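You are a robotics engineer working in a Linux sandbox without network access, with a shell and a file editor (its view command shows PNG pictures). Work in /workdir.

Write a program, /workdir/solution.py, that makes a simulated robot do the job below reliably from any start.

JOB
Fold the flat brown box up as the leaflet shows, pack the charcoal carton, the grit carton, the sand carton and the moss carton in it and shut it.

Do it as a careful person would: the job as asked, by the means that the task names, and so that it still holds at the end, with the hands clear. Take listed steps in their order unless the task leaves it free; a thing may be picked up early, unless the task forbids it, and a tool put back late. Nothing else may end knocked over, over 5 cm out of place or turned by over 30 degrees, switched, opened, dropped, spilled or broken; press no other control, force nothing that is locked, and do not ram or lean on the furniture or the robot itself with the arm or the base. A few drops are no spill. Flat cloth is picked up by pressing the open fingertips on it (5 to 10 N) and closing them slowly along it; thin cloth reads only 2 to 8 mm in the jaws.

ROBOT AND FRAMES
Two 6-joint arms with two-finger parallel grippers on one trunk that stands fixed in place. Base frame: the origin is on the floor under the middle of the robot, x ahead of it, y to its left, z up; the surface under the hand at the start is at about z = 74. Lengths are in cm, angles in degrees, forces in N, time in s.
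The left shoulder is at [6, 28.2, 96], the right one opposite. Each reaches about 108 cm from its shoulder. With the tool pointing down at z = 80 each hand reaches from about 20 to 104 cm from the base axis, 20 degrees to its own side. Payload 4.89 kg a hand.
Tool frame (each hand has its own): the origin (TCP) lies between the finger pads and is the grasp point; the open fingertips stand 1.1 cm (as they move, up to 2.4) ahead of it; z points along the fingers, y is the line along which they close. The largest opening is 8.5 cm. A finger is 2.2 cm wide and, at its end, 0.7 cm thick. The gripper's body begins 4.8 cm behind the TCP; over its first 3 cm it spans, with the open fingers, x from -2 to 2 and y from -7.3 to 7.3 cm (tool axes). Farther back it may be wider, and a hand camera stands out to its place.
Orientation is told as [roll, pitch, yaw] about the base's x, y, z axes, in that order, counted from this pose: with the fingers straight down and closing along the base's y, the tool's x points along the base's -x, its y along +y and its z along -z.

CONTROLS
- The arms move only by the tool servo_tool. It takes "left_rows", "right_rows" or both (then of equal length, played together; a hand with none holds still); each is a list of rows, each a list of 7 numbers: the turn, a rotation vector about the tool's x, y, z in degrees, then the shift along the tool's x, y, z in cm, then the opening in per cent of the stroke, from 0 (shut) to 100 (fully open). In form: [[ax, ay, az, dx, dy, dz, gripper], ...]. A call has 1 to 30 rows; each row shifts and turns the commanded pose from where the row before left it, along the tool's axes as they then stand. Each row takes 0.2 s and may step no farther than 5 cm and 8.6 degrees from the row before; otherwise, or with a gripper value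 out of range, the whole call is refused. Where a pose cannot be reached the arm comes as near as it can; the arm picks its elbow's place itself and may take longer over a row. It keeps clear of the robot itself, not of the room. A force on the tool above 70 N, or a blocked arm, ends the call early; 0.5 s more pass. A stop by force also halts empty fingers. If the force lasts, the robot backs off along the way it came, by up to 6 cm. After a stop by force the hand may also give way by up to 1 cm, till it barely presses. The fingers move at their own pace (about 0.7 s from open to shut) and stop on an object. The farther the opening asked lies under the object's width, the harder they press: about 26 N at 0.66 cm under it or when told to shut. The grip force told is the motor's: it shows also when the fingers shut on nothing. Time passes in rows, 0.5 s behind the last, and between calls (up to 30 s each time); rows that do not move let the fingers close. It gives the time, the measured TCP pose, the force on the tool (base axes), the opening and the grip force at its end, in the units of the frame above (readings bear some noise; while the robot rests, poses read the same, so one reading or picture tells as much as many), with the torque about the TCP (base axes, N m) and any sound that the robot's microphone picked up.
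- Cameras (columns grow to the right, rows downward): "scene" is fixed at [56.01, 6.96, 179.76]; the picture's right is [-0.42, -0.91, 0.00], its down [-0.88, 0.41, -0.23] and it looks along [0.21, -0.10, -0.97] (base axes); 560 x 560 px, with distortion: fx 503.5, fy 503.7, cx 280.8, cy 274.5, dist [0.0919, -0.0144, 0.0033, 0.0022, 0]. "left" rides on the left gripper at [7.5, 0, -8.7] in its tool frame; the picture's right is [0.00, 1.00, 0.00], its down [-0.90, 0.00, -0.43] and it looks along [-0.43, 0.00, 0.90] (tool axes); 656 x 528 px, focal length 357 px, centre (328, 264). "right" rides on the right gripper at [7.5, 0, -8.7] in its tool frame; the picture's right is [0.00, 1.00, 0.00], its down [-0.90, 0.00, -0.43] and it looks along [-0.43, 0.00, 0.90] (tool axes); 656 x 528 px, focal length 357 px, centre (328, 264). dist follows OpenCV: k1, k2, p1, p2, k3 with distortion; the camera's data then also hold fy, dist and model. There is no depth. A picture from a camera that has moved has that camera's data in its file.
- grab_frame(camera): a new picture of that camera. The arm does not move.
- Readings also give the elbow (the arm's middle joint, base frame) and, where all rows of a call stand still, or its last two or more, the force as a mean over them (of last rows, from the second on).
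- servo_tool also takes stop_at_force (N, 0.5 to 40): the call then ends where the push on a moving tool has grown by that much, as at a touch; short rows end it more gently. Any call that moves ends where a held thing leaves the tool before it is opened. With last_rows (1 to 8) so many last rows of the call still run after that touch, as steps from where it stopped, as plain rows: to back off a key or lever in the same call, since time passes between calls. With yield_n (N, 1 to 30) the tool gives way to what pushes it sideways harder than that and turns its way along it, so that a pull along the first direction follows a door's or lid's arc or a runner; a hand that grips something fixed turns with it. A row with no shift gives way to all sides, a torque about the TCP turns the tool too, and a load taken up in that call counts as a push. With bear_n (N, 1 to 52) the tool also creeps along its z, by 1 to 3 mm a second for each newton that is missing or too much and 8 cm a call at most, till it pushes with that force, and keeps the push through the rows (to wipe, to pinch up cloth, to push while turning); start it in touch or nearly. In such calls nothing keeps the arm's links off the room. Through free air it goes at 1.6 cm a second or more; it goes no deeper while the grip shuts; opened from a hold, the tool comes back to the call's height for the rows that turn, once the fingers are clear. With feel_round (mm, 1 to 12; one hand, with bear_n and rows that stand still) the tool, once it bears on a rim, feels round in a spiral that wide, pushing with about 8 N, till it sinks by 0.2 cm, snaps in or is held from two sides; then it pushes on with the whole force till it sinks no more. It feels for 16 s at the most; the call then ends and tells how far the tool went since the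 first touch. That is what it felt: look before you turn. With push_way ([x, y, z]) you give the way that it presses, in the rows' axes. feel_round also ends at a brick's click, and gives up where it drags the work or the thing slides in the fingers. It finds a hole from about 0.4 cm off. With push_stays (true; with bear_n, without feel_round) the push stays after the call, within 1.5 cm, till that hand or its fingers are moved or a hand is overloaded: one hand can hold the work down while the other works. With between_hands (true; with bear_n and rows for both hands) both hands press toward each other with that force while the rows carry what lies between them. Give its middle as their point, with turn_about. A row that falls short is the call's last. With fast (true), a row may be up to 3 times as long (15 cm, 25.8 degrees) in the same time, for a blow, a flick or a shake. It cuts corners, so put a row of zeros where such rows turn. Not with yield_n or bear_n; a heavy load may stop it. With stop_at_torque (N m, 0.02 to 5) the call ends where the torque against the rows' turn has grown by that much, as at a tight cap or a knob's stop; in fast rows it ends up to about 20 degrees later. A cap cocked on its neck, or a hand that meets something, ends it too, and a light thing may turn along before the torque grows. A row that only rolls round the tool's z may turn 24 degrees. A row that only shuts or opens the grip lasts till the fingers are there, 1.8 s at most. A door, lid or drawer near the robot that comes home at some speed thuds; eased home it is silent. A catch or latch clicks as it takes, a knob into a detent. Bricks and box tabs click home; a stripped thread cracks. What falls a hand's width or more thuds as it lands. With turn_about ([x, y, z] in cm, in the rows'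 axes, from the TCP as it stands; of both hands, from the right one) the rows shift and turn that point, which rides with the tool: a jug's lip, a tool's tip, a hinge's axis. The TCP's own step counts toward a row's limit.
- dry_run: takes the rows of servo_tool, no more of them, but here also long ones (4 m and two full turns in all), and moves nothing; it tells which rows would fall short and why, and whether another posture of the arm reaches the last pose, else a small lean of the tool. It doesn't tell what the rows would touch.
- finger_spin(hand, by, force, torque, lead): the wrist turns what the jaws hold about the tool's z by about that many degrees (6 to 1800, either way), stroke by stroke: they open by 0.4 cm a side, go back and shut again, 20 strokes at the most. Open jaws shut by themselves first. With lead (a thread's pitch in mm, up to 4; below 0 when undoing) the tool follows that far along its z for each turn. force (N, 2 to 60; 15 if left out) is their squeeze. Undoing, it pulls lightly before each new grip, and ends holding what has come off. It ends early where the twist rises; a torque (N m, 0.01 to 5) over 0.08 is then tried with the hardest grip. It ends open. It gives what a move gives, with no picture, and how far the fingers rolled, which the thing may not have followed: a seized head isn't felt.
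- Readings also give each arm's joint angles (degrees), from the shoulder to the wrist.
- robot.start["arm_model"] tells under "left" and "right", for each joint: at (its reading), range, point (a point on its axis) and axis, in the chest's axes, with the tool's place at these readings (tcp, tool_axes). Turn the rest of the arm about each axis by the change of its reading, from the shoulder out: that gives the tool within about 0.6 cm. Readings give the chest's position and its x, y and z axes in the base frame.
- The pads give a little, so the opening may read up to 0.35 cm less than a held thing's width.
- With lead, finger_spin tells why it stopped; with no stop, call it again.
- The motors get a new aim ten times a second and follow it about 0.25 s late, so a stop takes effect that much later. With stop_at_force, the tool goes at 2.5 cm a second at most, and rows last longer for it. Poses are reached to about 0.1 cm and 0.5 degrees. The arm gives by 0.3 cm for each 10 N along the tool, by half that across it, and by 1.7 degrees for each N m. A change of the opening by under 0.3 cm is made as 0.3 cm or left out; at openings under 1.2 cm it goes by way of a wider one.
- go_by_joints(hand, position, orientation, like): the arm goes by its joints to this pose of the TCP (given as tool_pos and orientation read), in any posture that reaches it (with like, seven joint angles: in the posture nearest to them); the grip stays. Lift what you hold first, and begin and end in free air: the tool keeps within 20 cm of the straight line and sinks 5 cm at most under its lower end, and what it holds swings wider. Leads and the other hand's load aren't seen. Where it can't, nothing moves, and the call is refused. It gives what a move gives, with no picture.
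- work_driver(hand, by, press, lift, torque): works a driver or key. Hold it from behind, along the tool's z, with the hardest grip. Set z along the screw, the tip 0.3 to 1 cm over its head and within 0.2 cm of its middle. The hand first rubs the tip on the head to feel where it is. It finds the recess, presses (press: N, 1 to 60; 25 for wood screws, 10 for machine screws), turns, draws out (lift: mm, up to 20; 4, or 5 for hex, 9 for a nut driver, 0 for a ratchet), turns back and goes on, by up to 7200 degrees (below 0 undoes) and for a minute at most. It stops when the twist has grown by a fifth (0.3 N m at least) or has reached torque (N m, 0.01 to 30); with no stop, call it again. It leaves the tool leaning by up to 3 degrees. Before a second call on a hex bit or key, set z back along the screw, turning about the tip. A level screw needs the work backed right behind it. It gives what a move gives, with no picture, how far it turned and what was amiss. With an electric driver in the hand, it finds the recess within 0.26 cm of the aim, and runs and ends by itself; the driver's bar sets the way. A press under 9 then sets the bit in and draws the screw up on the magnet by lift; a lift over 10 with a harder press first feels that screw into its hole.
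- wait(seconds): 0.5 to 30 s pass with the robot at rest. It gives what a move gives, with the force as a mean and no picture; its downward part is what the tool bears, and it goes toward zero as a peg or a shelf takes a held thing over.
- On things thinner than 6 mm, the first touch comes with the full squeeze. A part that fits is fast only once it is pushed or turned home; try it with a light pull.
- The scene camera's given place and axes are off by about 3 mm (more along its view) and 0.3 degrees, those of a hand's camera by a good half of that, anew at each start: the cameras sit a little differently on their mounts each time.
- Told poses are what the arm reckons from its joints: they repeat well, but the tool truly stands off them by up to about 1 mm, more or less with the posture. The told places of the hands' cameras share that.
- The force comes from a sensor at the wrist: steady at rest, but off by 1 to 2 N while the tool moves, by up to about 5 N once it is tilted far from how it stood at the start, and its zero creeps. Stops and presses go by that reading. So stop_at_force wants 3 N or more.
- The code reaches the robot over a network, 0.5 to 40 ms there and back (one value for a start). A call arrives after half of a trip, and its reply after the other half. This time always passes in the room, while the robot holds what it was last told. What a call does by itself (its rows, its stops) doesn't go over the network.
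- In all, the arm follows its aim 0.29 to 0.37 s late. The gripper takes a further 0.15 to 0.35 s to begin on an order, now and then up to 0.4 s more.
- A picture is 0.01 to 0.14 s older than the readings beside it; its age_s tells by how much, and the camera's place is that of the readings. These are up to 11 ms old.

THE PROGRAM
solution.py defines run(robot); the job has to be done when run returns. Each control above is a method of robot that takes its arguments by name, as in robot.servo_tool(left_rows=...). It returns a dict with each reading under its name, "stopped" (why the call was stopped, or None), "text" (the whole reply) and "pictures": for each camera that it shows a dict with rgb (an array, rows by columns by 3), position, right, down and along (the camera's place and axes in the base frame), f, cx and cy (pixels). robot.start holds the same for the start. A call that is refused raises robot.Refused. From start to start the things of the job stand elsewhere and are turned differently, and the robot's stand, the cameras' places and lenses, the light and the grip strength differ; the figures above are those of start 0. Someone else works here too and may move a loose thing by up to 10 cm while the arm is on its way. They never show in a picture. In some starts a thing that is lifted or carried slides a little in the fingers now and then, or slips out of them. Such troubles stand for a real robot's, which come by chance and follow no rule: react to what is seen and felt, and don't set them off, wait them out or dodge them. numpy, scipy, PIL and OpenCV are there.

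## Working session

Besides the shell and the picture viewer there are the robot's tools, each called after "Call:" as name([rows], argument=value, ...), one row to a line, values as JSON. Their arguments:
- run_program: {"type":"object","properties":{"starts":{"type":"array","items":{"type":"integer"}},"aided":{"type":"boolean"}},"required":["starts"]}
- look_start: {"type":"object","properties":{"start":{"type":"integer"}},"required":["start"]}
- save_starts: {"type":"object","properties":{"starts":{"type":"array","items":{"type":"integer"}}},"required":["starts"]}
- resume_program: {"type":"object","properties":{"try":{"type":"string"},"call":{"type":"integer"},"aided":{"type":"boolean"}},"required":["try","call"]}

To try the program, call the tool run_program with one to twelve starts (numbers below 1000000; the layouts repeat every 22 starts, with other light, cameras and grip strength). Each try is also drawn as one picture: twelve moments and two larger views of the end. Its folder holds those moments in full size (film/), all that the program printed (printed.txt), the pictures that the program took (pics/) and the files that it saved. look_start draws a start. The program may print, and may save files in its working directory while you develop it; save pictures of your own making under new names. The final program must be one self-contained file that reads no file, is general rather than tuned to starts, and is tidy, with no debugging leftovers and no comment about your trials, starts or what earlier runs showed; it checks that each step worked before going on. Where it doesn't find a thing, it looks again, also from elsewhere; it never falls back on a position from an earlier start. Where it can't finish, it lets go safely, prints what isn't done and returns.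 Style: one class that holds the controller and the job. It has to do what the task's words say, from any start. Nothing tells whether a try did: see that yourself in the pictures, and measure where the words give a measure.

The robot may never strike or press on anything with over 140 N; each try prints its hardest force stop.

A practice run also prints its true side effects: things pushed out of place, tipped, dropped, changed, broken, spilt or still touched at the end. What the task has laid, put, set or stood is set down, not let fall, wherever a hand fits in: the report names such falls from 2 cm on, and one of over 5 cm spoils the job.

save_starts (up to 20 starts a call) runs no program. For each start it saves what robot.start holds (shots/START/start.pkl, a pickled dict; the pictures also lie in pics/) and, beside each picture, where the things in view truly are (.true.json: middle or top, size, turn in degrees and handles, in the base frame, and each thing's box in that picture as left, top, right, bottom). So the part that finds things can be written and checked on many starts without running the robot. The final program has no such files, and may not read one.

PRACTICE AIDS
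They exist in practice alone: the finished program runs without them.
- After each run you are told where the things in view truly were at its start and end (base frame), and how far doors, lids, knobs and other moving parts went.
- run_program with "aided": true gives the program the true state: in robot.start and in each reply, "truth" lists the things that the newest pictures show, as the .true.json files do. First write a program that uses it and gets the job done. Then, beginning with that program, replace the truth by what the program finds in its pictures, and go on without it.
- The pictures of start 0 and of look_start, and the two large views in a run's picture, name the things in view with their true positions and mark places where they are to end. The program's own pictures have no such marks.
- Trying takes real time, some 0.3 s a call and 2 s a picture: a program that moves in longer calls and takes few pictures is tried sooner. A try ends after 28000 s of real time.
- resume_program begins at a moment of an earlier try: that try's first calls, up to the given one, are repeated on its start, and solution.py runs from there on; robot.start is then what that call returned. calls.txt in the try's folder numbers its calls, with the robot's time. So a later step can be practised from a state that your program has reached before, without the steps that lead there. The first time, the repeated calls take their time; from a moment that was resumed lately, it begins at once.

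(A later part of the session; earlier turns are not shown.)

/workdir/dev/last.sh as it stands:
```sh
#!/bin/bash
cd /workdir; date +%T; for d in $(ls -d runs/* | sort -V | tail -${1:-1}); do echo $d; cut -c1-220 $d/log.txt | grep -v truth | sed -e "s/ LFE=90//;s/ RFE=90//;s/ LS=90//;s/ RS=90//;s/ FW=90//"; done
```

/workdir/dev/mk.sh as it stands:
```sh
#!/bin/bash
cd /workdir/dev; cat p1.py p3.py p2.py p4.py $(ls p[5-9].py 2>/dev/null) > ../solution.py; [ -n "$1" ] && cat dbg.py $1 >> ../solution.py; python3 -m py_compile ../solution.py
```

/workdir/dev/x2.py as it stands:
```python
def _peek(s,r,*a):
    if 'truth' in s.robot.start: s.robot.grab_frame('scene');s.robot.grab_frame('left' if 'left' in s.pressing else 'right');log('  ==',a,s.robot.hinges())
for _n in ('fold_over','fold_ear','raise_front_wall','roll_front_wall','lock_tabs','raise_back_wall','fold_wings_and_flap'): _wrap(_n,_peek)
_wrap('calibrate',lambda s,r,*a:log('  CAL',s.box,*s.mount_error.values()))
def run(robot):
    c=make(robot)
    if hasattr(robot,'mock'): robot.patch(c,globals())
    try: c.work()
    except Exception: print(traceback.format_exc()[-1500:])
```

Call:
run_program(starts=[17,4,2], aided=true)

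```text
start 17: the program crashed; ended at 0 s after 0 calls; force stops 0; side effects: none; picture: runs/031_start17/film.png
truly, at the start (base frame, cm): flat brown box middle [80.2, -7.4, 74.2], turned 174.0 degrees; charcoal carton middle [66.6, 17.3, 75.0], turned 89.0 degrees; flat brown box inside top [80.2, -7.6, 74.3], turned 174.0 degrees; grit carton middle [83.5, 19.6, 75.0], turned -45.0 degrees; sand carton middle [81.2, 35.5, 75.0], turned -126.0 degrees; moss carton middle [99.5, 21.7, 75.0], turned -151.0 degrees; corner post middle [81.8, 46.5, 81.9], turned -90.0 degrees; finial middle [68.2, 43.4, 75.4], turned -90.0 degrees; flat brown box right back ear middle [67.8, -17.5, 74.2], turned to -0.0 degrees (shut 90.0, open 0.0); finial middle [72.8, 43.4, 75.4], turned -90.0 degrees; corner post middle [86.4, 46.5, 81.9], turned -90.0 degrees; finial middle [68.2, 48.0, 75.4], turned -90.0 degrees; finial middle [72.8, 48.0, 75.4], turned -90.0 degrees; flat brown box right side middle [68.9, -6.3, 74.2], turned to -0.0 degrees (shut 90.0, open 0.0); flat brown box right lid wing middle [67.8, -28.8, 74.1], turned to -0.0 degrees (shut 90.0, open 0.0); corner post middle [91.0, 46.5, 81.9], turned -90.0 degrees
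truly, at the end (base frame, cm): flat brown box middle [80.2, -7.4, 74.2], turned 174.0 degrees; charcoal carton middle [66.6, 17.3, 75.0], turned 89.0 degrees; flat brown box inside top [80.2, -7.6, 74.3], turned 174.0 degrees; grit carton middle [83.5, 19.6, 75.0], turned -45.0 degrees; sand carton middle [81.2, 35.5, 75.0], turned -126.0 degrees; moss carton middle [99.5, 21.7, 75.0], turned -151.0 degrees; corner post middle [81.8, 46.5, 81.9], turned -90.0 degrees; finial middle [68.2, 43.4, 75.4], turned -90.0 degrees; flat brown box right back ear middle [67.8, -17.5, 74.2], turned to -0.0 degrees (shut 90.0, open 0.0); finial middle [72.8, 43.4, 75.4], turned -90.0 degrees; corner post middle [86.4, 46.5, 81.9], turned -90.0 degrees; finial middle [68.2, 48.0, 75.4], turned -90.0 degrees; finial middle [72.8, 48.0, 75.4], turned -90.0 degrees; flat brown box right side middle [68.9, -6.3, 74.2], turned to -0.0 degrees (shut 90.0, open 0.0); flat brown box right lid wing middle [67.8, -28.8, 74.1], turned to -0.0 degrees (shut 90.0, open 0.0); corner post middle [91.0, 46.5, 81.9], turned -90.0 degrees
truly, parts that move: flat brown box right back ear turns from 90 (shut) to 0 (open) degrees: -0 at the start, -0 to -0 on the way, -0 at the end; flat brown box right side turns from 90 (shut) to 0 (open) degrees: -0 at the start, -0 to -0 on the way, -0 at the end; flat brown box right lid wing turns from 90 (shut) to 0 (open) degrees: -0 at the start, -0 to -0 on the way, -0 at the end
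Traceback (most recent call last):
  File "solution.py", line 1005, in run
    if hasattr(robot,'mock'): robot.patch(c,globals())
                              ~~~~~~~~~~~^^^^^^^^^^^^^
TypeError: Robot.__getattr__.<locals>.call() takes 0 positional arguments but 2 were given

start 4: the program crashed; ended at 0 s after 0 calls; force stops 0; side effects: none; picture: runs/031_start4/film.png
truly, at the start (base frame, cm): flat brown box middle [82.4, -21.9, 74.2], turned -160.0 degrees; charcoal carton middle [79.7, 8.8, 75.0], turned -121.0 degrees; flat brown box inside top [82.5, -22.0, 74.3], turned -160.0 degrees; grit carton middle [90.8, 4.3, 75.0], turned -106.0 degrees; sand carton middle [90.4, 20.4, 75.0], turned -145.0 degrees; moss carton middle [99.8, 6.5, 75.0], turned 72.0 degrees; finial middle [73.2, 28.4, 75.4], turned -90.0 degrees; finial middle [73.2, 33.0, 75.4], turned -90.0 degrees; finial middle [77.8, 28.4, 75.4], turned -90.0 degrees; finial middle [77.8, 33.0, 75.4], turned -90.0 degrees; corner post middle [86.8, 31.5, 81.9], turned -90.0 degrees; corner post middle [91.4, 31.5, 81.9], turned -90.0 degrees; flat brown box right front ear middle [68.0, -15.1, 74.2], turned to 0.0 degrees (shut 90.0, open 0.0); flat brown box right side middle [71.8, -25.7, 74.2], turned to -0.0 degrees (shut 90.0, open 0.0); top frame middle [77.2, 47.2, 74.5], turned -90.0 degrees; corner post middle [96.0, 31.5, 81.9], turned -90.0 degrees
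truly, at the end (base frame, cm): flat brown box middle [82.4, -21.9, 74.2], turned -160.0 degrees; charcoal carton middle [79.7, 8.8, 75.0], turned -121.0 degrees; flat brown box inside top [82.5, -22.0, 74.3], turned -160.0 degrees; grit carton middle [90.8, 4.3, 75.0], turned -106.0 degrees; sand carton middle [90.4, 20.4, 75.0], turned -145.0 degrees; moss carton middle [99.8, 6.5, 75.0], turned 72.0 degrees; finial middle [73.2, 28.4, 75.4], turned -90.0 degrees; finial middle [73.2, 33.0, 75.4], turned -90.0 degrees; finial middle [77.8, 28.4, 75.4], turned -90.0 degrees; finial middle [77.8, 33.0, 75.4], turned -90.0 degrees; corner post middle [86.8, 31.5, 81.9], turned -90.0 degrees; corner post middle [91.4, 31.5, 81.9], turned -90.0 degrees; flat brown box right front ear middle [68.0, -15.1, 74.2], turned to 0.0 degrees (shut 90.0, open 0.0); flat brown box right side middle [71.8, -25.7, 74.2], turned to -0.0 degrees (shut 90.0, open 0.0); top frame middle [77.2, 47.2, 74.5], turned -90.0 degrees; corner post middle [96.0, 31.5, 81.9], turned -90.0 degrees
truly, parts that move: flat brown box right front ear turns from 90 (shut) to 0 (open) degrees: 0 at the start, 0 to 0 on the way, 0 at the end; flat brown box right side turns from 90 (shut) to 0 (open) degrees: -0 at the start, -0 to -0 on the way, -0 at the end
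Traceback (most recent call last):
  File "solution.py", line 1005, in run
    if hasattr(robot,'mock'): robot.patch(c,globals())
                              ~~~~~~~~~~~^^^^^^^^^^^^^
TypeError: Robot.__getattr__.<locals>.call() takes 0 positional arguments but 2 were given

start 2: the program crashed; ended at 0 s after 0 calls; force stops 0; side effects: none; picture: runs/031_start2/film.png
truly, at the start (base frame, cm): flat brown box middle [75.2, -25.1, 74.1], turned 150.0 degrees; charcoal carton middle [87.4, 7.7, 75.0], turned 85.0 degrees; flat brown box inside top [75.2, -25.2, 74.3], turned 150.0 degrees; grit carton middle [66.8, 1.7, 75.0], turned 25.0 degrees; sand carton middle [98.0, -3.0, 75.0], turned -178.0 degrees; moss carton middle [97.1, 10.1, 75.0], turned -1.0 degrees; flat brown box lid middle [64.2, -44.3, 74.1], turned to -0.0 degrees (shut 90.0, open 0.0); flat brown box left lid wing middle [73.0, -49.7, 74.1], turned to 0.0 degrees (shut 90.0, open 0.0); flat brown box back wall middle [69.6, -34.9, 74.1], turned to -0.0 degrees (shut 90.0, open 0.0); flat brown box lid flap middle [59.1, -53.3, 74.1], turned to 0.0 degrees (shut 90.0, open 0.0); flat brown box right lid wing middle [55.2, -39.5, 74.1], turned to 0.0 degrees (shut 90.0, open 0.0); finial middle [68.2, 23.4, 75.4], turned -90.0 degrees; flat brown box left back ear middle [79.5, -40.5, 74.1], turned to 0.0 degrees (shut 90.0, open 0.0); finial middle [72.8, 23.4, 75.4], turned -90.0 degrees; finial middle [68.2, 28.0, 75.4], turned -90.0 degrees; flat brown box right back ear middle [59.8, -29.2, 74.1], turned to 0.0 degrees (shut 90.0, open 0.0)
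truly, at the end (base frame, cm): flat brown box middle [75.2, -25.1, 74.1], turned 150.0 degrees; charcoal carton middle [87.4, 7.7, 75.0], turned 85.0 degrees; flat brown box inside top [75.2, -25.2, 74.3], turned 150.0 degrees; grit carton middle [66.8, 1.7, 75.0], turned 25.0 degrees; sand carton middle [98.0, -3.0, 75.0], turned -178.0 degrees; moss carton middle [97.1, 10.1, 75.0], turned -1.0 degrees; flat brown box lid middle [64.2, -44.3, 74.1], turned to -0.0 degrees (shut 90.0, open 0.0); flat brown box left lid wing middle [73.0, -49.7, 74.1], turned to 0.0 degrees (shut 90.0, open 0.0); flat brown box back wall middle [69.6, -34.9, 74.1], turned to -0.0 degrees (shut 90.0, open 0.0); flat brown box lid flap middle [59.1, -53.3, 74.1], turned to 0.0 degrees (shut 90.0, open 0.0); flat brown box right lid wing middle [55.2, -39.5, 74.1], turned to 0.0 degrees (shut 90.0, open 0.0); finial middle [68.2, 23.4, 75.4], turned -90.0 degrees; flat brown box left back ear middle [79.5, -40.5, 74.1], turned to 0.0 degrees (shut 90.0, open 0.0); finial middle [72.8, 23.4, 75.4], turned -90.0 degrees; finial middle [68.2, 28.0, 75.4], turned -90.0 degrees; flat brown box right back ear middle [59.8, -29.2, 74.1], turned to 0.0 degrees (shut 90.0, open 0.0)
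truly, parts that move: flat brown box lid turns from 90 (shut) to 0 (open) degrees: -0 at the start, -0 to -0 on the way, -0 at the end; flat brown box left lid wing turns from 90 (shut) to 0 (open) degrees: 0 at the start, 0 to 0 on the way, 0 at the end; flat brown box back wall turns from 90 (shut) to 0 (open) degrees: -0 at the start, -0 to -0 on the way, -0 at the end; flat brown box lid flap turns from 90 (shut) to 0 (open) degrees: 0 at the start, 0 to 0 on the way, 0 at the end; flat brown box right lid wing turns from 90 (shut) to 0 (open) degrees: 0 at the start, 0 to 0 on the way, 0 at the end; flat brown box left back ear turns from 90 (shut) to 0 (open) degrees: 0 at the start, 0 to 0 on the way, 0 at the end; flat brown box right back ear turns from 90 (shut) to 0 (open) degrees: 0 at the start, 0 to 0 on the way, 0 at the end
Traceback (most recent call last):
  File "solution.py", line 1005, in run
    if hasattr(robot,'mock'): robot.patch(c,globals())
                              ~~~~~~~~~~~^^^^^^^^^^^^^
TypeError: Robot.__getattr__.<locals>.call() takes 0 positional arguments but 2 were given
```

```bash
cd /workdir/dev && sed -i "s/hasattr(robot,'mock')/type(robot).__name__=='Mock'/" x2.py && ./mk.sh x2.py && python3 mock.py 17 | tail -2
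```

```text
The box is folded, packed and shut.
17 calls 151 t 358 ch:l0 gr:l0 sa:l0 mo:l-14
```

Call:
run_program(starts=[17,2], aided=true)

```text
start 17: the program ran to its end; ended at 460 s after 287 calls; force stops 0; side effects: sand carton was let fall 3 cm into its place; picture: runs/032_start17/film.png
truly, at the start (base frame, cm): flat brown box middle [80.2, -7.4, 74.2], turned 174.0 degrees; charcoal carton middle [66.6, 17.3, 75.0], turned 89.0 degrees; flat brown box inside top [80.2, -7.6, 74.3], turned 174.0 degrees; grit carton middle [83.5, 19.6, 75.0], turned -45.0 degrees; sand carton middle [81.2, 35.5, 75.0], turned -126.0 degrees; moss carton middle [99.5, 21.7, 75.0], turned -151.0 degrees; corner post middle [81.8, 46.5, 81.9], turned -90.0 degrees; finial middle [68.2, 43.4, 75.4], turned -90.0 degrees; flat brown box right back ear middle [67.8, -17.5, 74.2], turned to -0.0 degrees (shut 90.0, open 0.0); finial middle [72.8, 43.4, 75.4], turned -90.0 degrees; corner post middle [86.4, 46.5, 81.9], turned -90.0 degrees; finial middle [68.2, 48.0, 75.4], turned -90.0 degrees; finial middle [72.8, 48.0, 75.4], turned -90.0 degrees; flat brown box right side middle [68.9, -6.3, 74.2], turned to -0.0 degrees (shut 90.0, open 0.0); flat brown box right lid wing middle [67.8, -28.8, 74.1], turned to -0.0 degrees (shut 90.0, open 0.0); corner post middle [91.0, 46.5, 81.9], turned -90.0 degrees
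truly, at the end (base frame, cm): flat brown box middle [70.0, -0.9, 74.1], turned -180.0 degrees; charcoal carton middle [73.2, -4.5, 75.3], turned 89.0 degrees; flat brown box inside top [70.0, -1.1, 74.3], turned -180.0 degrees; grit carton middle [66.7, -4.8, 75.3], turned -89.0 degrees; sand carton middle [73.2, 4.6, 77.5], turned -89.0 degrees; moss carton middle [99.5, 21.7, 75.0], turned -151.0 degrees; flat brown box lid flap middle [70.2, -28.8, 84.9], turned to 82.4 degrees (shut 90.0, open 0.0); flat brown box left lid wing middle [78.3, -21.3, 81.6], turned to 91.2 degrees (shut 90.0, open 0.0); flat brown box wall top middle [70.0, 7.4, 79.5], turned to 81.9 degrees (shut 90.0, open 0.0); flat brown box lid middle [70.2, -21.9, 79.6], turned to -1.6 degrees (shut 90.0, open 0.0); flat brown box right lid wing middle [62.0, -21.5, 81.6], turned to 90.5 degrees (shut 90.0, open 0.0); flat brown box left front ear middle [75.7, 7.5, 76.8], turned to 89.6 degrees (shut 90.0, open 0.0); flat brown box inner wall middle [70.0, 7.1, 76.9], turned to 97.2 degrees (shut 90.0, open 0.0); flat brown box front wall middle [70.0, 7.8, 76.8], turned to 89.5 degrees (shut 90.0, open 0.0); flat brown box left side middle [78.7, -0.8, 76.8], turned to 90.2 degrees (shut 90.0, open 0.0); flat brown box right front ear middle [64.2, 7.4, 76.8], turned to 89.6 degrees (shut 90.0, open 0.0)
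truly, parts that move: flat brown box right back ear turns from 90 (shut) to 0 (open) degrees: -0 at the start, -78.9 to 166.1 on the way, 88 at the end; flat brown box right side turns from 90 (shut) to 0 (open) degrees: -0 at the start, -0.3 to 161.3 on the way, 90 at the end; flat brown box right lid wing turns from 90 (shut) to 0 (open) degrees: -0 at the start, -0 to 169 on the way, 90.5 at the end; flat brown box lid turns from 90 (shut) to 0 (open) degrees: 0.1 at the start, -1.6 to 5 on the way, -1.6 at the end; flat brown box lid flap turns from 90 (shut) to 0 (open) degrees: -0 at the start, -0 to 153.8 on the way, 82.4 at the end; flat brown box right front ear turns from 90 (shut) to 0 (open) degrees: 0 at the start, -44.1 to 166.5 on the way, 89.6 at the end; flat brown box inner wall turns from 90 (shut) to 0 (open) degrees: 0 at the start, -1.6 to 109 on the way, 97.2 at the end; flat brown box wall top turns from 90 (shut) to 0 (open) degrees: -0 at the start, -0 to 98.4 on the way, 81.9 at the end
Stopped because the sand carton could not be laid in the box. Not done: packing the cartons, shutting the lid.

start 2: the program ran to its end; ended at 111 s after 78 calls; force stops 0; side effects: none; picture: runs/032_start2/film.png
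truly, at the start (base frame, cm): flat brown box middle [75.2, -25.1, 74.1], turned 150.0 degrees; charcoal carton middle [87.4, 7.7, 75.0], turned 85.0 degrees; flat brown box inside top [75.2, -25.2, 74.3], turned 150.0 degrees; grit carton middle [66.8, 1.7, 75.0], turned 25.0 degrees; sand carton middle [98.0, -3.0, 75.0], turned -178.0 degrees; moss carton middle [97.1, 10.1, 75.0], turned -1.0 degrees; flat brown box lid middle [64.2, -44.3, 74.1], turned to -0.0 degrees (shut 90.0, open 0.0); flat brown box left lid wing middle [73.0, -49.7, 74.1], turned to 0.0 degrees (shut 90.0, open 0.0); flat brown box back wall middle [69.6, -34.9, 74.1], turned to -0.0 degrees (shut 90.0, open 0.0); flat brown box lid flap middle [59.1, -53.3, 74.1], turned to 0.0 degrees (shut 90.0, open 0.0); flat brown box right lid wing middle [55.2, -39.5, 74.1], turned to 0.0 degrees (shut 90.0, open 0.0); finial middle [68.2, 23.4, 75.4], turned -90.0 degrees; flat brown box left back ear middle [79.5, -40.5, 74.1], turned to 0.0 degrees (shut 90.0, open 0.0); finial middle [72.8, 23.4, 75.4], turned -90.0 degrees; finial middle [68.2, 28.0, 75.4], turned -90.0 degrees; flat brown box right back ear middle [59.8, -29.2, 74.1], turned to 0.0 degrees (shut 90.0, open 0.0)
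truly, at the end (base frame, cm): flat brown box middle [70.1, -22.3, 74.2], turned 177.0 degrees; charcoal carton middle [87.4, 7.7, 75.0], turned 85.0 degrees; flat brown box inside top [70.1, -22.5, 74.3], turned 177.0 degrees; grit carton middle [66.9, 7.0, 75.0], turned 25.0 degrees; sand carton middle [98.0, -3.0, 75.0], turned -178.0 degrees; moss carton middle [97.1, 10.1, 75.0], turned -1.0 degrees; flat brown box lid middle [68.9, -44.4, 74.1], turned to 0.0 degrees (shut 90.0, open 0.0); flat brown box front wall middle [70.7, -11.0, 74.2], turned to 0.0 degrees (shut 90.0, open 0.0); flat brown box wall top middle [70.8, -8.0, 74.2], turned to 0.1 degrees (shut 90.0, open 0.0); flat brown box right front ear middle [59.4, -10.5, 74.2], turned to 0.0 degrees (shut 90.0, open 0.0); flat brown box inner wall middle [71.0, -5.1, 74.2], turned to 0.1 degrees (shut 90.0, open 0.0); flat brown box back wall middle [69.5, -33.6, 74.2], turned to -0.0 degrees (shut 90.0, open 0.0); flat brown box right lid wing middle [58.7, -44.2, 74.2], turned to 0.3 degrees (shut 90.0, open 0.0); flat brown box left lid wing middle [79.2, -45.3, 74.2], turned to 0.1 degrees (shut 90.0, open 0.0); flat brown box right side middle [58.8, -21.7, 74.2], turned to 0.0 degrees (shut 90.0, open 0.0); flat brown box lid flap middle [68.4, -54.7, 74.2], turned to 0.1 degrees (shut 90.0, open 0.0)
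truly, parts that move: flat brown box lid turns from 90 (shut) to 0 (open) degrees: -0 at the start, -0 to 0.1 on the way, 0 at the end; flat brown box left lid wing turns from 90 (shut) to 0 (open) degrees: 0 at the start, 0 to 0.1 on the way, 0.1 at the end; flat brown box back wall turns from 90 (shut) to 0 (open) degrees: -0 at the start, -0.1 to -0 on the way, -0 at the end; flat brown box lid flap turns from 90 (shut) to 0 (open) degrees: 0 at the start, 0 to 0.1 on the way, 0.1 at the end; flat brown box right lid wing turns from 90 (shut) to 0 (open) degrees: 0 at the start, 0 to 0.3 on the way, 0.3 at the end; flat brown box left back ear turns from 90 (shut) to 0 (open) degrees: 0 at the start, 0 to 0 on the way, 0 at the end; flat brown box right back ear turns from 90 (shut) to 0 (open) degrees: 0 at the start, 0 to 0 on the way, 0 at the end; flat brown box left side turns from 90 (shut) to 0 (open) degrees: -0 at the start, -0 to -0 on the way, -0 at the end
Stopped because the blank could not be slid into reach. Not done: sliding the blank into reach, raising the sides, folding the ears in, raising the front wall, rolling the front wall over, making room for the lid, locking the tabs, raising the back wall, folding the wings and the flap in, packing the cartons, shutting the lid.
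```

```bash
cd /workdir/dev && ./last.sh 2 | cut -c1-200 | head -150
```

```text
02:34:45
runs/032_start2
1 t=2 work:948>get_bearings:536>find_things:527>survey:492 l [-6.07 19.92 38.94] F[-0.3  0.1 -0.4] w8.5 r [ -6.09 -24.02  38.97] F[-0.6 -0.5  0.3] w8.5 
  BOX True [ 75.23 -24.88 -29.7 ] true [75.2, -25.1, 74.1] -30 tilt 0 
  CARTONS True charcoal [87.24  7.66 83.43] e[-0.16 -0.04] grit [66.69  1.67 25.03] e[-0.11 -0.03] sand [97.98 -2.87  0.87] e[-0.02  0.13] moss [97.04 10.25 -1.26] e[-0.06  0.15]
5 t=5 work:948>get_bearings:538 l [-13.57  15.15  24.66] F[-0.4 -0.2  0. ] w0.0 r [  6.22 -19.56  24.62] F[ 0.3 -0.1  0.7] w0.0 
8 t=9 work:948>get_bearings:538 l [-13.58  15.19  24.63] F[-0.1  0.4  0.1] w0.0 r [  6.25 -19.55  24.61] F[-0.2 -0.  -0.1] w0.0 
  CAL [ 75.26 -24.88 -29.8 ] [ 0.05 -0.09 -0.04 -0.1  -0.08 -0.14] [ 0.11  0.04  0.02 -0.   -0.01  0.08] [ 0.09  0.02 -0.03  0.    0.27 -0.07]
11 t=14 948>pull_blank:709>clear_bench:668>shift_carton:635>pick:595 l [-20.64  18.66  11.03] F[-0.3 -0.2  0.2] w6.2 
13 t=15 948>pull_blank:709>clear_bench:668>shift_carton:635>pick:602 l [-20.71  18.7    3.57] F[-0.2  0.1  0.1] w6.2 
14 t=17 948>pull_blank:709>clear_bench:668>shift_carton:635>pick:603 l [-20.69  18.69   1.05] F[0.1 0.  0.2] w6.2 
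15 t=19 948>pull_blank:709>clear_bench:668>shift_carton:635>pick:605 l [-20.69  18.69   0.7 ] F[-0.2 -0.   0.2] w4.41 
16 t=21 48>pull_blank:709>clear_bench:668>shift_carton:636>carry:622 l [-23.23  23.35   3.83] F[ 0.  -0.4 -0.8] w4.41 
17 t=23 48>pull_blank:709>clear_bench:668>shift_carton:636>carry:623 l [-23.25  23.36   0.7 ] F[-0.1 -0.3  0.6] w4.41 stopped in row 7 (left hand): the force on the tool changed by as much as was aske
18 t=24 8>pull_blank:709>clear_bench:668>shift_carton:637>let_go:626 l [-23.25  23.36   0.9 ] F[-0.3 -0.1  0.1] w5.54 
19 t=25 8>pull_blank:709>clear_bench:668>shift_carton:637>let_go:628 l [-23.22  23.33   7.93] F[-0.3 -0.1 -0.8] w5.54 
20 t=29 48>pull_blank:709>clear_bench:669>find_things:527>survey:492 l [-14.4   17.05  38.96] F[-0.2 -0.1 -0.3] w8.5 r [ 10.84 -21.49  38.94] F[-0.3 -0.6 -0.2] w8.5 
  BOX True [ 75.25 -24.88 -29.84] true [75.2, -25.1, 74.1] -30 tilt 0 
  CARTONS True charcoal [ 87.31   7.67 -96.27] e[-0.09 -0.03] grit [66.88  7.26 25.46] e[-0.02  0.26] sand [98.   -2.84  2.47] e[0.   0.16] moss [97.06 10.29 -0.43] e[-0.04  0.19]
24 t=34 work:948>pull_blank:716 l [1.26 9.51 2.05] F[-0.1 -1.6 -0.6] w0.0 r [ -1.67 -20.46   1.52] F[-0.1 -0.4  0.6] w0.0 
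25 t=40 work:948>pull_blank:717 l [-15.56   6.1   12.87] F[-0.  -0.9 -1.1] w0.0 r [  3.05 -18.09  12.23] F[ 0.2 -0.5  0.2] w0.0 
26 t=42 work:948>pull_blank:717 l [-15.52   6.09  24.61] F[ 0.2 -1.5 -1.1] w0.0 r [  3.12 -18.05  24.05] F[ 0.  -0.4 -0.1] w0.0 
  BOX True [ 73.96 -22.41 -12.23] true [74.0, -22.6, 74.2] -12 tilt 0 
30 t=44 work:948>pull_blank:716 l [0.42 9.3  2.12] F[-0.9 -1.3 -0.2] w0.0 r [ -0.98 -19.94   1.53] F[-0.3 -0.3  0.7] w0.0 
31 t=50 work:948>pull_blank:717 l [-9.85  7.79 24.59] F[-0.5 -1.4 -0.8] w0.0 r [ -1.98 -20.6   24.07] F[-0.7 -0.1 -0.3] w0.0 
  BOX True [ 71.64 -22.45  -8.17] true [71.7, -22.6, 74.2] -8 tilt 0 
35 t=53 work:948>pull_blank:716 l [-0.14  9.16  2.14] F[-0.4 -0.9  0.2] w0.0 r [ -1.15 -20.14   1.56] F[-0.1 -0.   0.3] w0.0 
36 t=57 work:948>pull_blank:717 l [-6.13  8.91 24.56] F[-0.2 -0.9 -0.6] w0.0 r [ -0.8  -19.87  24.05] F[-0.2 -0.1 -0.6] w0.0 
  BOX True [ 71.31 -22.24  -6.43] true [71.4, -22.4, 74.2] -6 tilt 0 
40 t=60 work:948>pull_blank:716 l [-0.29  9.18  2.1 ] F[-0.6 -1.1  0. ] w0.0 r [ -1.01 -20.14   1.67] F[-0.4 -0.2  0.8] w0.0 
41 t=64 work:948>pull_blank:717 l [-5.28  8.92 24.54] F[-0.2 -1.  -0.2] w0.0 r [ -1.1  -20.06  24.09] F[-0.1  0.2 -0.4] w0.0 
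  BOX True [ 71.15 -22.22  -6.18] true [71.2, -22.4, 74.2] -6 tilt 0 
45 t=67 work:948>pull_blank:716 l [-0.3   9.25  2.07] F[-0.7 -1.3 -0.1] w0.0 r [ -0.98 -20.1    1.7 ] F[-0.4 -0.1  0.2] w0.0 
46 t=72 work:948>pull_blank:717 l [-4.98  8.96 24.64] F[-0.3 -0.9 -0.5] w0.0 r [ -1.02 -20.08  24.22] F[-0.  -0.5  0.1] w0.0 
  BOX True [ 71.08 -22.2   -5.98] true [71.2, -22.4, 74.2] -6 tilt 0 
50 t=74 work:948>pull_blank:716 l [-0.24  9.24  2.07] F[ 0.1 -0.9  0.2] w0.0 r [ -1.02 -20.13   1.69] F[ 0.  -0.1  0.4] w0.0 
51 t=79 work:948>pull_blank:717 l [-4.86  8.91 24.61] F[-0.4 -1.1 -0.5] w0.0 r [ -0.98 -20.07  24.2 ] F[-0.4  0.1  0.1] w0.0 
  BOX True [ 71.05 -22.22  -5.89] true [71.1, -22.4, 74.2] -6 tilt 0 
55 t=81 work:948>pull_blank:716 l [-0.24  9.15  2.12] F[-0.1 -1.1  0. ] w0.0 r [ -1.   -20.11   1.76] F[-0.3 -0.4  0.6] w0.0 
56 t=86 work:948>pull_blank:717 l [-4.77  8.98 24.59] F[-0.5 -1.2 -0.4] w0.0 r [ -1.   -20.07  24.21] F[-0.7 -0.3 -0.1] w0.0 
  BOX True [ 71.   -22.2   -5.78] true [71.0, -22.4, 74.2] -6 tilt 0 
60 t=88 work:948>pull_blank:716 l [-0.31  9.2   2.14] F[-0.8 -1.3 -0.2] w0.0 r [ -0.96 -20.13   1.8 ] F[-0.1 -0.   0.5] w0.0 
61 t=93 work:948>pull_blank:717 l [-4.67  9.01 24.61] F[-0.3 -1.  -0.8] w0.0 r [ -0.97 -20.07  24.31] F[-0.3 -0.1 -0.1] w0.0 
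  BOX True [ 70.89 -22.22  -5.57] true [71.0, -22.4, 74.2] -5 tilt 0 
65 t=95 work:948>pull_blank:716 l [-0.34  9.21  2.14] F[-0.4 -1.2 -0.1] w0.0 r [ -1.04 -20.1    1.81] F[-0.3 -0.3  0.5] w0.0 
66 t=100 work:948>pull_blank:717 l [-4.52  9.09 24.66] F[-0.3 -1.1 -1. ] w0.0 r [ -0.86 -19.99  24.34] F[ 0.1 -0.1  0.5] w0.0 
  BOX True [ 70.5 -22.1  -4.2] true [70.6, -22.3, 74.2] -4 tilt 0 
70 t=102 work:948>pull_blank:716 l [-0.47  9.27  2.14] F[-0.5 -1.1 -0.1] w0.0 r [ -0.95 -20.12   1.85] F[0.1 0.2 0.4] w0.0 
71 t=106 work:948>pull_blank:717 l [-3.7   9.15 24.65] F[-0.2 -1.2 -0.7] w0.0 r [ -1.04 -20.07  24.38] F[-0.5 -0.5  0. ] w0.0 
  BOX True [ 70.01 -22.12  -3.06] true [70.1, -22.3, 74.2] -3 tilt 0 
PRINT Stopped because the blank could not be slid into reach. Not done: sliding the blank into reach, raising the sides, folding the ears in, raising the front wall, rolling the front wall over, makin
75 t=108 work:951>withdraw:928 l [-3.02  9.26 24.64] F[-0.4 -1.4 -0.8] w1.21 
76 t=109 work:951>withdraw:929 l [-3.03  9.26 24.64] F[-0.3 -1.2 -0.7] w1.21 
77 t=110 work:951>withdraw:928 r [ -0.95 -20.    24.37] F[-0.2  0.1 -0.1] w1.21 
78 t=111 work:951>withdraw:929 r [ -0.95 -19.99  24.37] F[-0.2 -0.2  0.3] w1.21 
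runs/032_start17
1 t=3 work:948>get_bearings:536>find_things:527>survey:492 l [-6.04 20.01 38.92] F[-0.2  0.5  0.1] w8.52 r [ -6.06 -23.98  38.95] F[ 0.  -1.   0.7] w8.52 
  BOX True [80.16 -7.47 -5.68] true [80.2, -7.4, 74.2] -6 tilt 0 
  CARTONS True charcoal [ 66.64  17.27 -91.33] e[ 0.04 -0.03] grit [ 83.5   19.7  -45.94] e[0.  0.1] sand [81.25 35.7  55.91] e[0.05 0.2 ] moss [99.49 21.74 28.59] e[-0.01  0.04]
5 t=6 work:948>get_bearings:538 l [-11.12  19.04  24.6 ] F[-0.3  0.1  0.4] w0.0 r [ -7.2  -20.83  24.61] F[ 0.  -1.2  0.3] w0.0 
8 t=11 work:948>get_bearings:538 l [-11.13  19.02  24.6 ] F[-0.   0.2  0.1] w0.0 r [ -7.2  -20.85  24.61] F[ 0.4 -1.  -0.2] w0.0 
  CAL [80.21 -7.44 -5.8 ] [-0.11  0.11  0.03 -0.01 -0.05  0.17] [ 0.2   0.11 -0.27  0.02 -0.02 -0.19] [-0.08 -0.05  0.14  0.12  0.06  0.05]
11 t=13 work:948>pull_blank:716 l [1.38 9.86 2.08] F[-0.2 -0.3  0.3] w0.0 r [  0.74 -19.19   1.55] F[ 0.1 -0.8 -0.1] w0.0 
12 t=20 work:948>pull_blank:717 l [-16.3    3.51   8.9 ] F[ 0.2 -0.1  0.6] w0.0 r [-12.46 -25.29   8.36] F[-0.6 -0.4 -0.3] w0.0 
13 t=22 work:948>pull_blank:717 l [-16.32   3.51  24.6 ] F[ 0.  -0.2  0.5] w0.0 r [-12.43 -25.29  24.02] F[ 0.4 -0.4 -1. ] w0.0 
  BOX True [ 67.43 -11.37  -0.34] true [67.4, -11.3, 74.2] 0 tilt 0 
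17 t=24 work:948>pull_blank:716 l [-1.35  8.87  2.05] F[-0.1 -0.1  1.1] w0.0 r [ -1.35 -20.12   1.56] F[ 0.2 -0.4 -0.2] w0.0 
18 t=28 work:948>pull_blank:717 l [ 0.95 10.3  24.62] F[-0.2 -0.   0.6] w0.0 r [  1.26 -18.68  24.08] F[ 0.  -0.9 -0.9] w0.0 
  BOX True [ 69.62 -10.22  -0.13] true [69.6, -10.2, 74.2] 0 tilt 0 
22 t=31 work:948>raise_sides:787>pin:729 r [ -0.02 -21.87  24.05] F[ 0.3 -0.3  0.4] w0.0 
23 t=33 work:948>raise_sides:787>pin:731 l [0.05 2.02 2.74] F[-0.4 -0.5  0.5] w0.0 
24 t=34 work:948>raise_sides:787>pin:732>press:218 l [0.   2.05 1.32] F[-0.1 -0.5  0.4] w0.0 
25 t=36 work:948>raise_sides:787>pin:732>press:219 l [0.04 2.04 0.9 ] F[-9.3  2.  34.8] w0.0 
  BOX True [ 69.65 -10.26  -0.11] true [69.6, -10.2, 74.1] 0 tilt 0 
28 t=39 work:948>raise_sides:789>fold_over:780>crack:744 r [-15.48  -0.89   0.01] F[ 0.1 -0.4  0.2] w0.0 
29 t=41 work:948>raise_sides:789>fold_over:780>crack:747 r [-14.19  -0.95  -0.01] F[-12.9  -1.7   4. ] w0.0 
30 t=42 work:948>raise_sides:789>fold_over:780>crack:747 r [-14.04  -0.93  -0.04] F[-17.3  -4.    5.5] w0.0 
31 t=44 work:948>raise_sides:789>fold_over:780>crack:754 r [-12.6   -0.96   3.38] F[-19.2  -4.6  10.5] w0.0 
32 t=46 work:948>raise_sides:789>fold_over:780>crack:756 r [-16.08  -0.88   0.61] F[ 0.2 -0.3  0. ] w0.0 
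33 t=53 work:948>raise_sides:789>fold_over:782 r [-5.07 -0.86  1.37] F[-4.1 -2.3 25.4] w0.0 
34 t=58 work:948>raise_sides:789>fold_over:782 r [-5.07 -0.86  1.36] F[-3.7 -2.1 25. ] w0.0 
35 t=61 work:948>raise_sides:789>fold_over:783 r [-13.27  -0.9    4.66] F[-0.3 -0.2 -0.2] w0.0 
  == ('near side',) true [70.1, -10.2, 74.1] 0 tilt 0 RBE=-44 RS=95
38 t=64 work:948>raise_sides:789>fold_over:780>crack:744 r [15.59 -0.96  0.06] F[-0.2 -1.1  0.4] w0.0 
39 t=66 work:948>raise_sides:789>fold_over:780>crack:747 r [14.52 -1.13  0.29] F[17.9 -2.1  0.2] w0.0 
40 t=67 work:948>raise_sides:789>fold_over:780>crack:747 r [14.5  -1.16  0.08] F[19.2 -3.   1. ] w0.0 
41 t=68 work:948>raise_sides:789>fold_over:780>crack:747 r [14.47 -1.16  0.01] F[19.6 -2.9  2. ] w0.0 
42 t=71 work:948>raise_sides:789>fold_over:780>crack:754 r [12.9  -1.16  3.65] F[16.2 -4.3  9.5] w0.0 
43 t=72 work:948>raise_sides:789>fold_over:780>crack:756 r [16.21 -0.92  0.64] F[ 0.1 -0.5 -0.2] w0.0 
44 t=79 work:948>raise_sides:789>fold_over:782 r [ 5.45 -0.9   1.45] F[-3.5 -3.3 24.3] w0.0 
45 t=85 work:948>raise_sides:789>fold_over:782 r [ 5.47 -0.9   1.44] F[-2.7 -3.  24. ] w0.0 
46 t=88 work:948>raise_sides:789>fold_over:783 r [13.47 -0.9   4.68] F[ 0.1 -0.6 -0.7] w0.0 
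  == ('far side',) true [69.8, -10.2, 74.1] 0 tilt 0 LBE=-44 LFE=-44 LS=94 RBE=-44 RS=95
49 t=92 work:948>fold_ears:805>fold_ear:799 r [13.82 -9.62  1.24] F[ 0.7 -0.5 -0.1] w0.0 
50 t=97 work:948>fold_ears:805>fold_ear:800 r [ 6.74 -4.58  2.56] F[-0.6 -0.9 -0.6] w0.0 
51 t=99 work:948>fold_ears:805>fold_ear:801 r [ 4.49 -7.78  8.59] F[ 0.1 -0.7 -1. ] w0.0 
  == ('right', 1, -1, 12) true [69.8, -10.2, 74.1] 0 tilt 0 LBE=90 LFE=-44 LS=85 RBE=-44 RS=95
54 t=102 work:948>fold_ears:805>fold_ear:799 r [-13.56  -9.46   1.24] F[ 0.5 -0.2 -0.3] w0.0 
55 t=107 work:948>fold_ears:805>fold_ear:800 r [-6.43 -4.55  2.63] F[ 0.9 -0.4 -0.9] w0.0 
56 t=109 work:948>fold_ears:805>fold_ear:801 r [-4.28 -7.77  8.56] F[ 0.6 -0.8  0. ] w0.0 
  == ('right', -1, -1, 12) true [69.8, -10.2, 74.1] 0 tilt 0 LBE=90 LFE=-44 LS=85 RBE=90 RS=85
59 t=111 work:948>fold_ears:808>pin:727>release:231 l [-0.02  2.03  2.91] F[ 0.1 -0.6 -0.2] w0.0 
60 t=114 work:948>fold_ears:808>pin:729 l [ 0.96 17.99 19.98] F[ 0.3 -0.1 -0.1] w0.0 
61 t=119 work:948>fold_ears:808>pin:731 r [ 0.15 -3.44  2.81] F[ 1.1 -0.3 -0.4] w0.0 
62 t=120 work:948>fold_ears:808>pin:732>press:218 r [ 0.13 -3.35  1.37] F[ 1.6 -0.5 -1. ] w0.0 
63 t=121 work:948>fold_ears:808>pin:732>press:219 r [ 0.15 -3.39  0.83] F[-8.5  0.4 35.1] w0.0 
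  BOX True [ 69.83 -10.14  -0.49] true [69.8, -10.2, 74.1] 0 tilt 0 LBE=90 LFE=-44 LS=85 RBE=89 RFE=-44 RS=85
66 t=125 work:948>fold_ears:810>fold_ear:799 l [13.62  9.76  1.12] F[1.2 0.6 1.8] w0.0 
67 t=130 work:948>fold_ears:810>fold_ear:800 l [6.6  4.67 2.46] F[-0.3 -0.3  0.1] w0.0 
68 t=132 work:948>fold_ears:810>fold_ear:801 l [4.39 7.86 8.45] F[ 0.2  0.  -0.3] w0.0 
  == ('left', 1, 1, 24) true [69.8, -10.2, 74.1] 0 tilt 0 LBE=90 LFE=89 LS=83 RBE=89 RFE=-44 RS=85
71 t=134 work:948>fold_ears:810>fold_ear:799 l [-13.71   9.68   1.16] F[ 0.2 -0.5  1. ] w0.0 
72 t=140 work:948>fold_ears:810>fold_ear:800 l [-6.61  4.62  2.46] F[1.3 0.  0.3] w0.0 
73 t=142 work:948>fold_ears:810>fold_ear:801 l [-4.47  7.81  8.44] F[ 0.  -0.6 -0.2] w0.0 
  == ('left', -1, 1, 24) true [69.9, -10.2, 74.1] 0 tilt 0 LBE=90 LFE=89 LS=83 RBE=89 RS=85
76 t=145 work:948>raise_front_wall:815>crack:744 l [-0.05 21.26 -0.05] F[-0.4  0.1  2.8] w0.0 
77 t=146 work:948>raise_front_wall:815>crack:747 l [-0.03 20.14 -0.03] F[-0.1 13.7  5.1] w0.0 
78 t=150 work:948>raise_front_wall:815>crack:754 l [-0.06 17.19  6.43] F[ 0.4  0.4 -0.3] w0.0 
79 t=152 work:948>raise_front_wall:815>crack:756 l [-0.06 21.85  1.89] F[-8.1  2.5 31.7] w0.0 
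80 t=154 work:948>raise_front_wall:815>crack:744 l [-0.11 21.26 -0.04] F[-1.9  1.7  5.1] w0.0 
81 t=156 work:948>raise_front_wall:815>crack:747 l [-0.03 20.1  -0.01] F[-1.6 14.1  5.4] w0.0 
82 t=157 work:948>raise_front_wall:815>crack:747 l [-0.   20.02 -0.03] F[-1.9 18.4  5.2] w0.0 
83 t=160 work:948>raise_front_wall:815>crack:754 l [ 0.03 17.16  6.27] F[0.9 5.  1.4] w0.0 
84 t=163 work:948>raise_front_wall:815>crack:756 l [-0.15 21.84  0.48] F[-0.1 -0.1  0.3] w0.0 
85 t=169 work:948>raise_front_wall:817 l [-0.03 10.63  9.63] F[0.7 1.9 0.8] w0.0 
86 t=171 work:948>raise_front_wall:817 l [-0.02  9.42  9.63] F[-0.   1.4  0.8] w0.0 
87 t=174 work:948>raise_front_wall:818 l [-0.01  9.43  3.93] F[-0.8  5.7  0.2] w0.0 
  == () true [70.0, -10.4, 74.1] 0 tilt 0 FW=91 IW=2 LBE=90 LFE=93 LS=83 RBE=89 RFE=94 RS=85 WT=22
90 t=176 work:948>roll_front_wall:828 l [-0.    9.3   9.18] F[ 0.1  0.3 -0.6] w0.0 
91 t=178 work:948>roll_front_wall:829 l [-0.06 11.39  8.7 ] F[-0.   0.1  0.8] w4.2 
92 t=182 work:948>roll_front_wall:831 l [-0.    6.88  5.34] F[0.1 0.3 4.4] w4.28 
93 t=184 work:948>roll_front_wall:832 l [0.01 6.81 3.11] F[ 2.  -0.7  5.5] w4.44 
94 t=186 work:948>roll_front_wall:834 l [-0.    7.    2.37] F[ 0.3 -0.5  5. ] w3.08 
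95 t=188 work:948>roll_front_wall:834 l [-0.03  7.23  1.01] F[ 0.2 -1.3  4.7] w2.72 
96 t=189 work:948>roll_front_wall:836 l [-0.02  7.39  1.01] F[ 1.3 -6.8  3.7] w2.4 
97 t=191 work:948>roll_front_wall:836 l [-0.04  7.61  1.04] F[ 0.7 -6.8  4.5] w2.04 
98 t=193 work:948>roll_front_wall:836 l [-0.01  7.76  1.02] F[ 1.1 -6.6  6. ] w1.76 
99 t=195 work:948>roll_front_wall:836 l [-0.01  8.14  1.01] F[ 0.4 -2.2  5.9] w0.92 
  == () true [70.0, -10.3, 74.1] 0 tilt 0 IW=109 LBE=90 LS=91 RBE=89 RS=91 WT=71
102 t=196 work:948>make_room_for_lid:846 l [-0.01  8.14  1.01] F[1.3 3.1 0.8] w0.92 
103 t=198 work:948>make_room_for_lid:847>release:231 r [-0.09 -3.45  3.09] F[ 1.1 -1.1 -1.6] w0.0 
104 t=200 work:948>make_room_for_lid:848 r [  0.16 -15.96  24.  ] F[ 0.7 -0.3 -0.4] w0.0 
105 t=203 work:948>make_room_for_lid:850 l [-0.02  8.07  0.97] F[0.  0.3 0. ] w0.92 
  BOX True [69.92 -0.76  0.18] true [69.9, -0.7, 74.2] 0 tilt 0 IW=107 LBE=90 RBE=89 WT=73
108 t=205 work:948>make_room_for_lid:853 r [  0.12 -16.     9.01] F[ 1.1 -0.7 -1.2] w0.0 
109 t=206 work:948>make_room_for_lid:854>press:218 r [  0.05 -12.99   1.19] F[ 1.7 -0.3 -0.8] w0.0 
110 t=208 work:948>make_room_for_lid:854>press:219 r [  0.06 -12.94   0.73] F[-8.7 -1.2 35.3] w0.0 
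111 t=210 work:948>lock_tabs:858 l [-0.24  8.42  1.12] F[ 0.3 -0.1 -0.2] w2.24 
112 t=212 work:948>lock_tabs:859 l [-0.07  8.35  6.79] F[ 0.1  0.4 -0.5] w0.0 
113 t=215 work:948>lock_tabs:861 l [-0.03  7.93  5.59] F[-3.5  0.6 14.5] w0.0  heard: click, click
```

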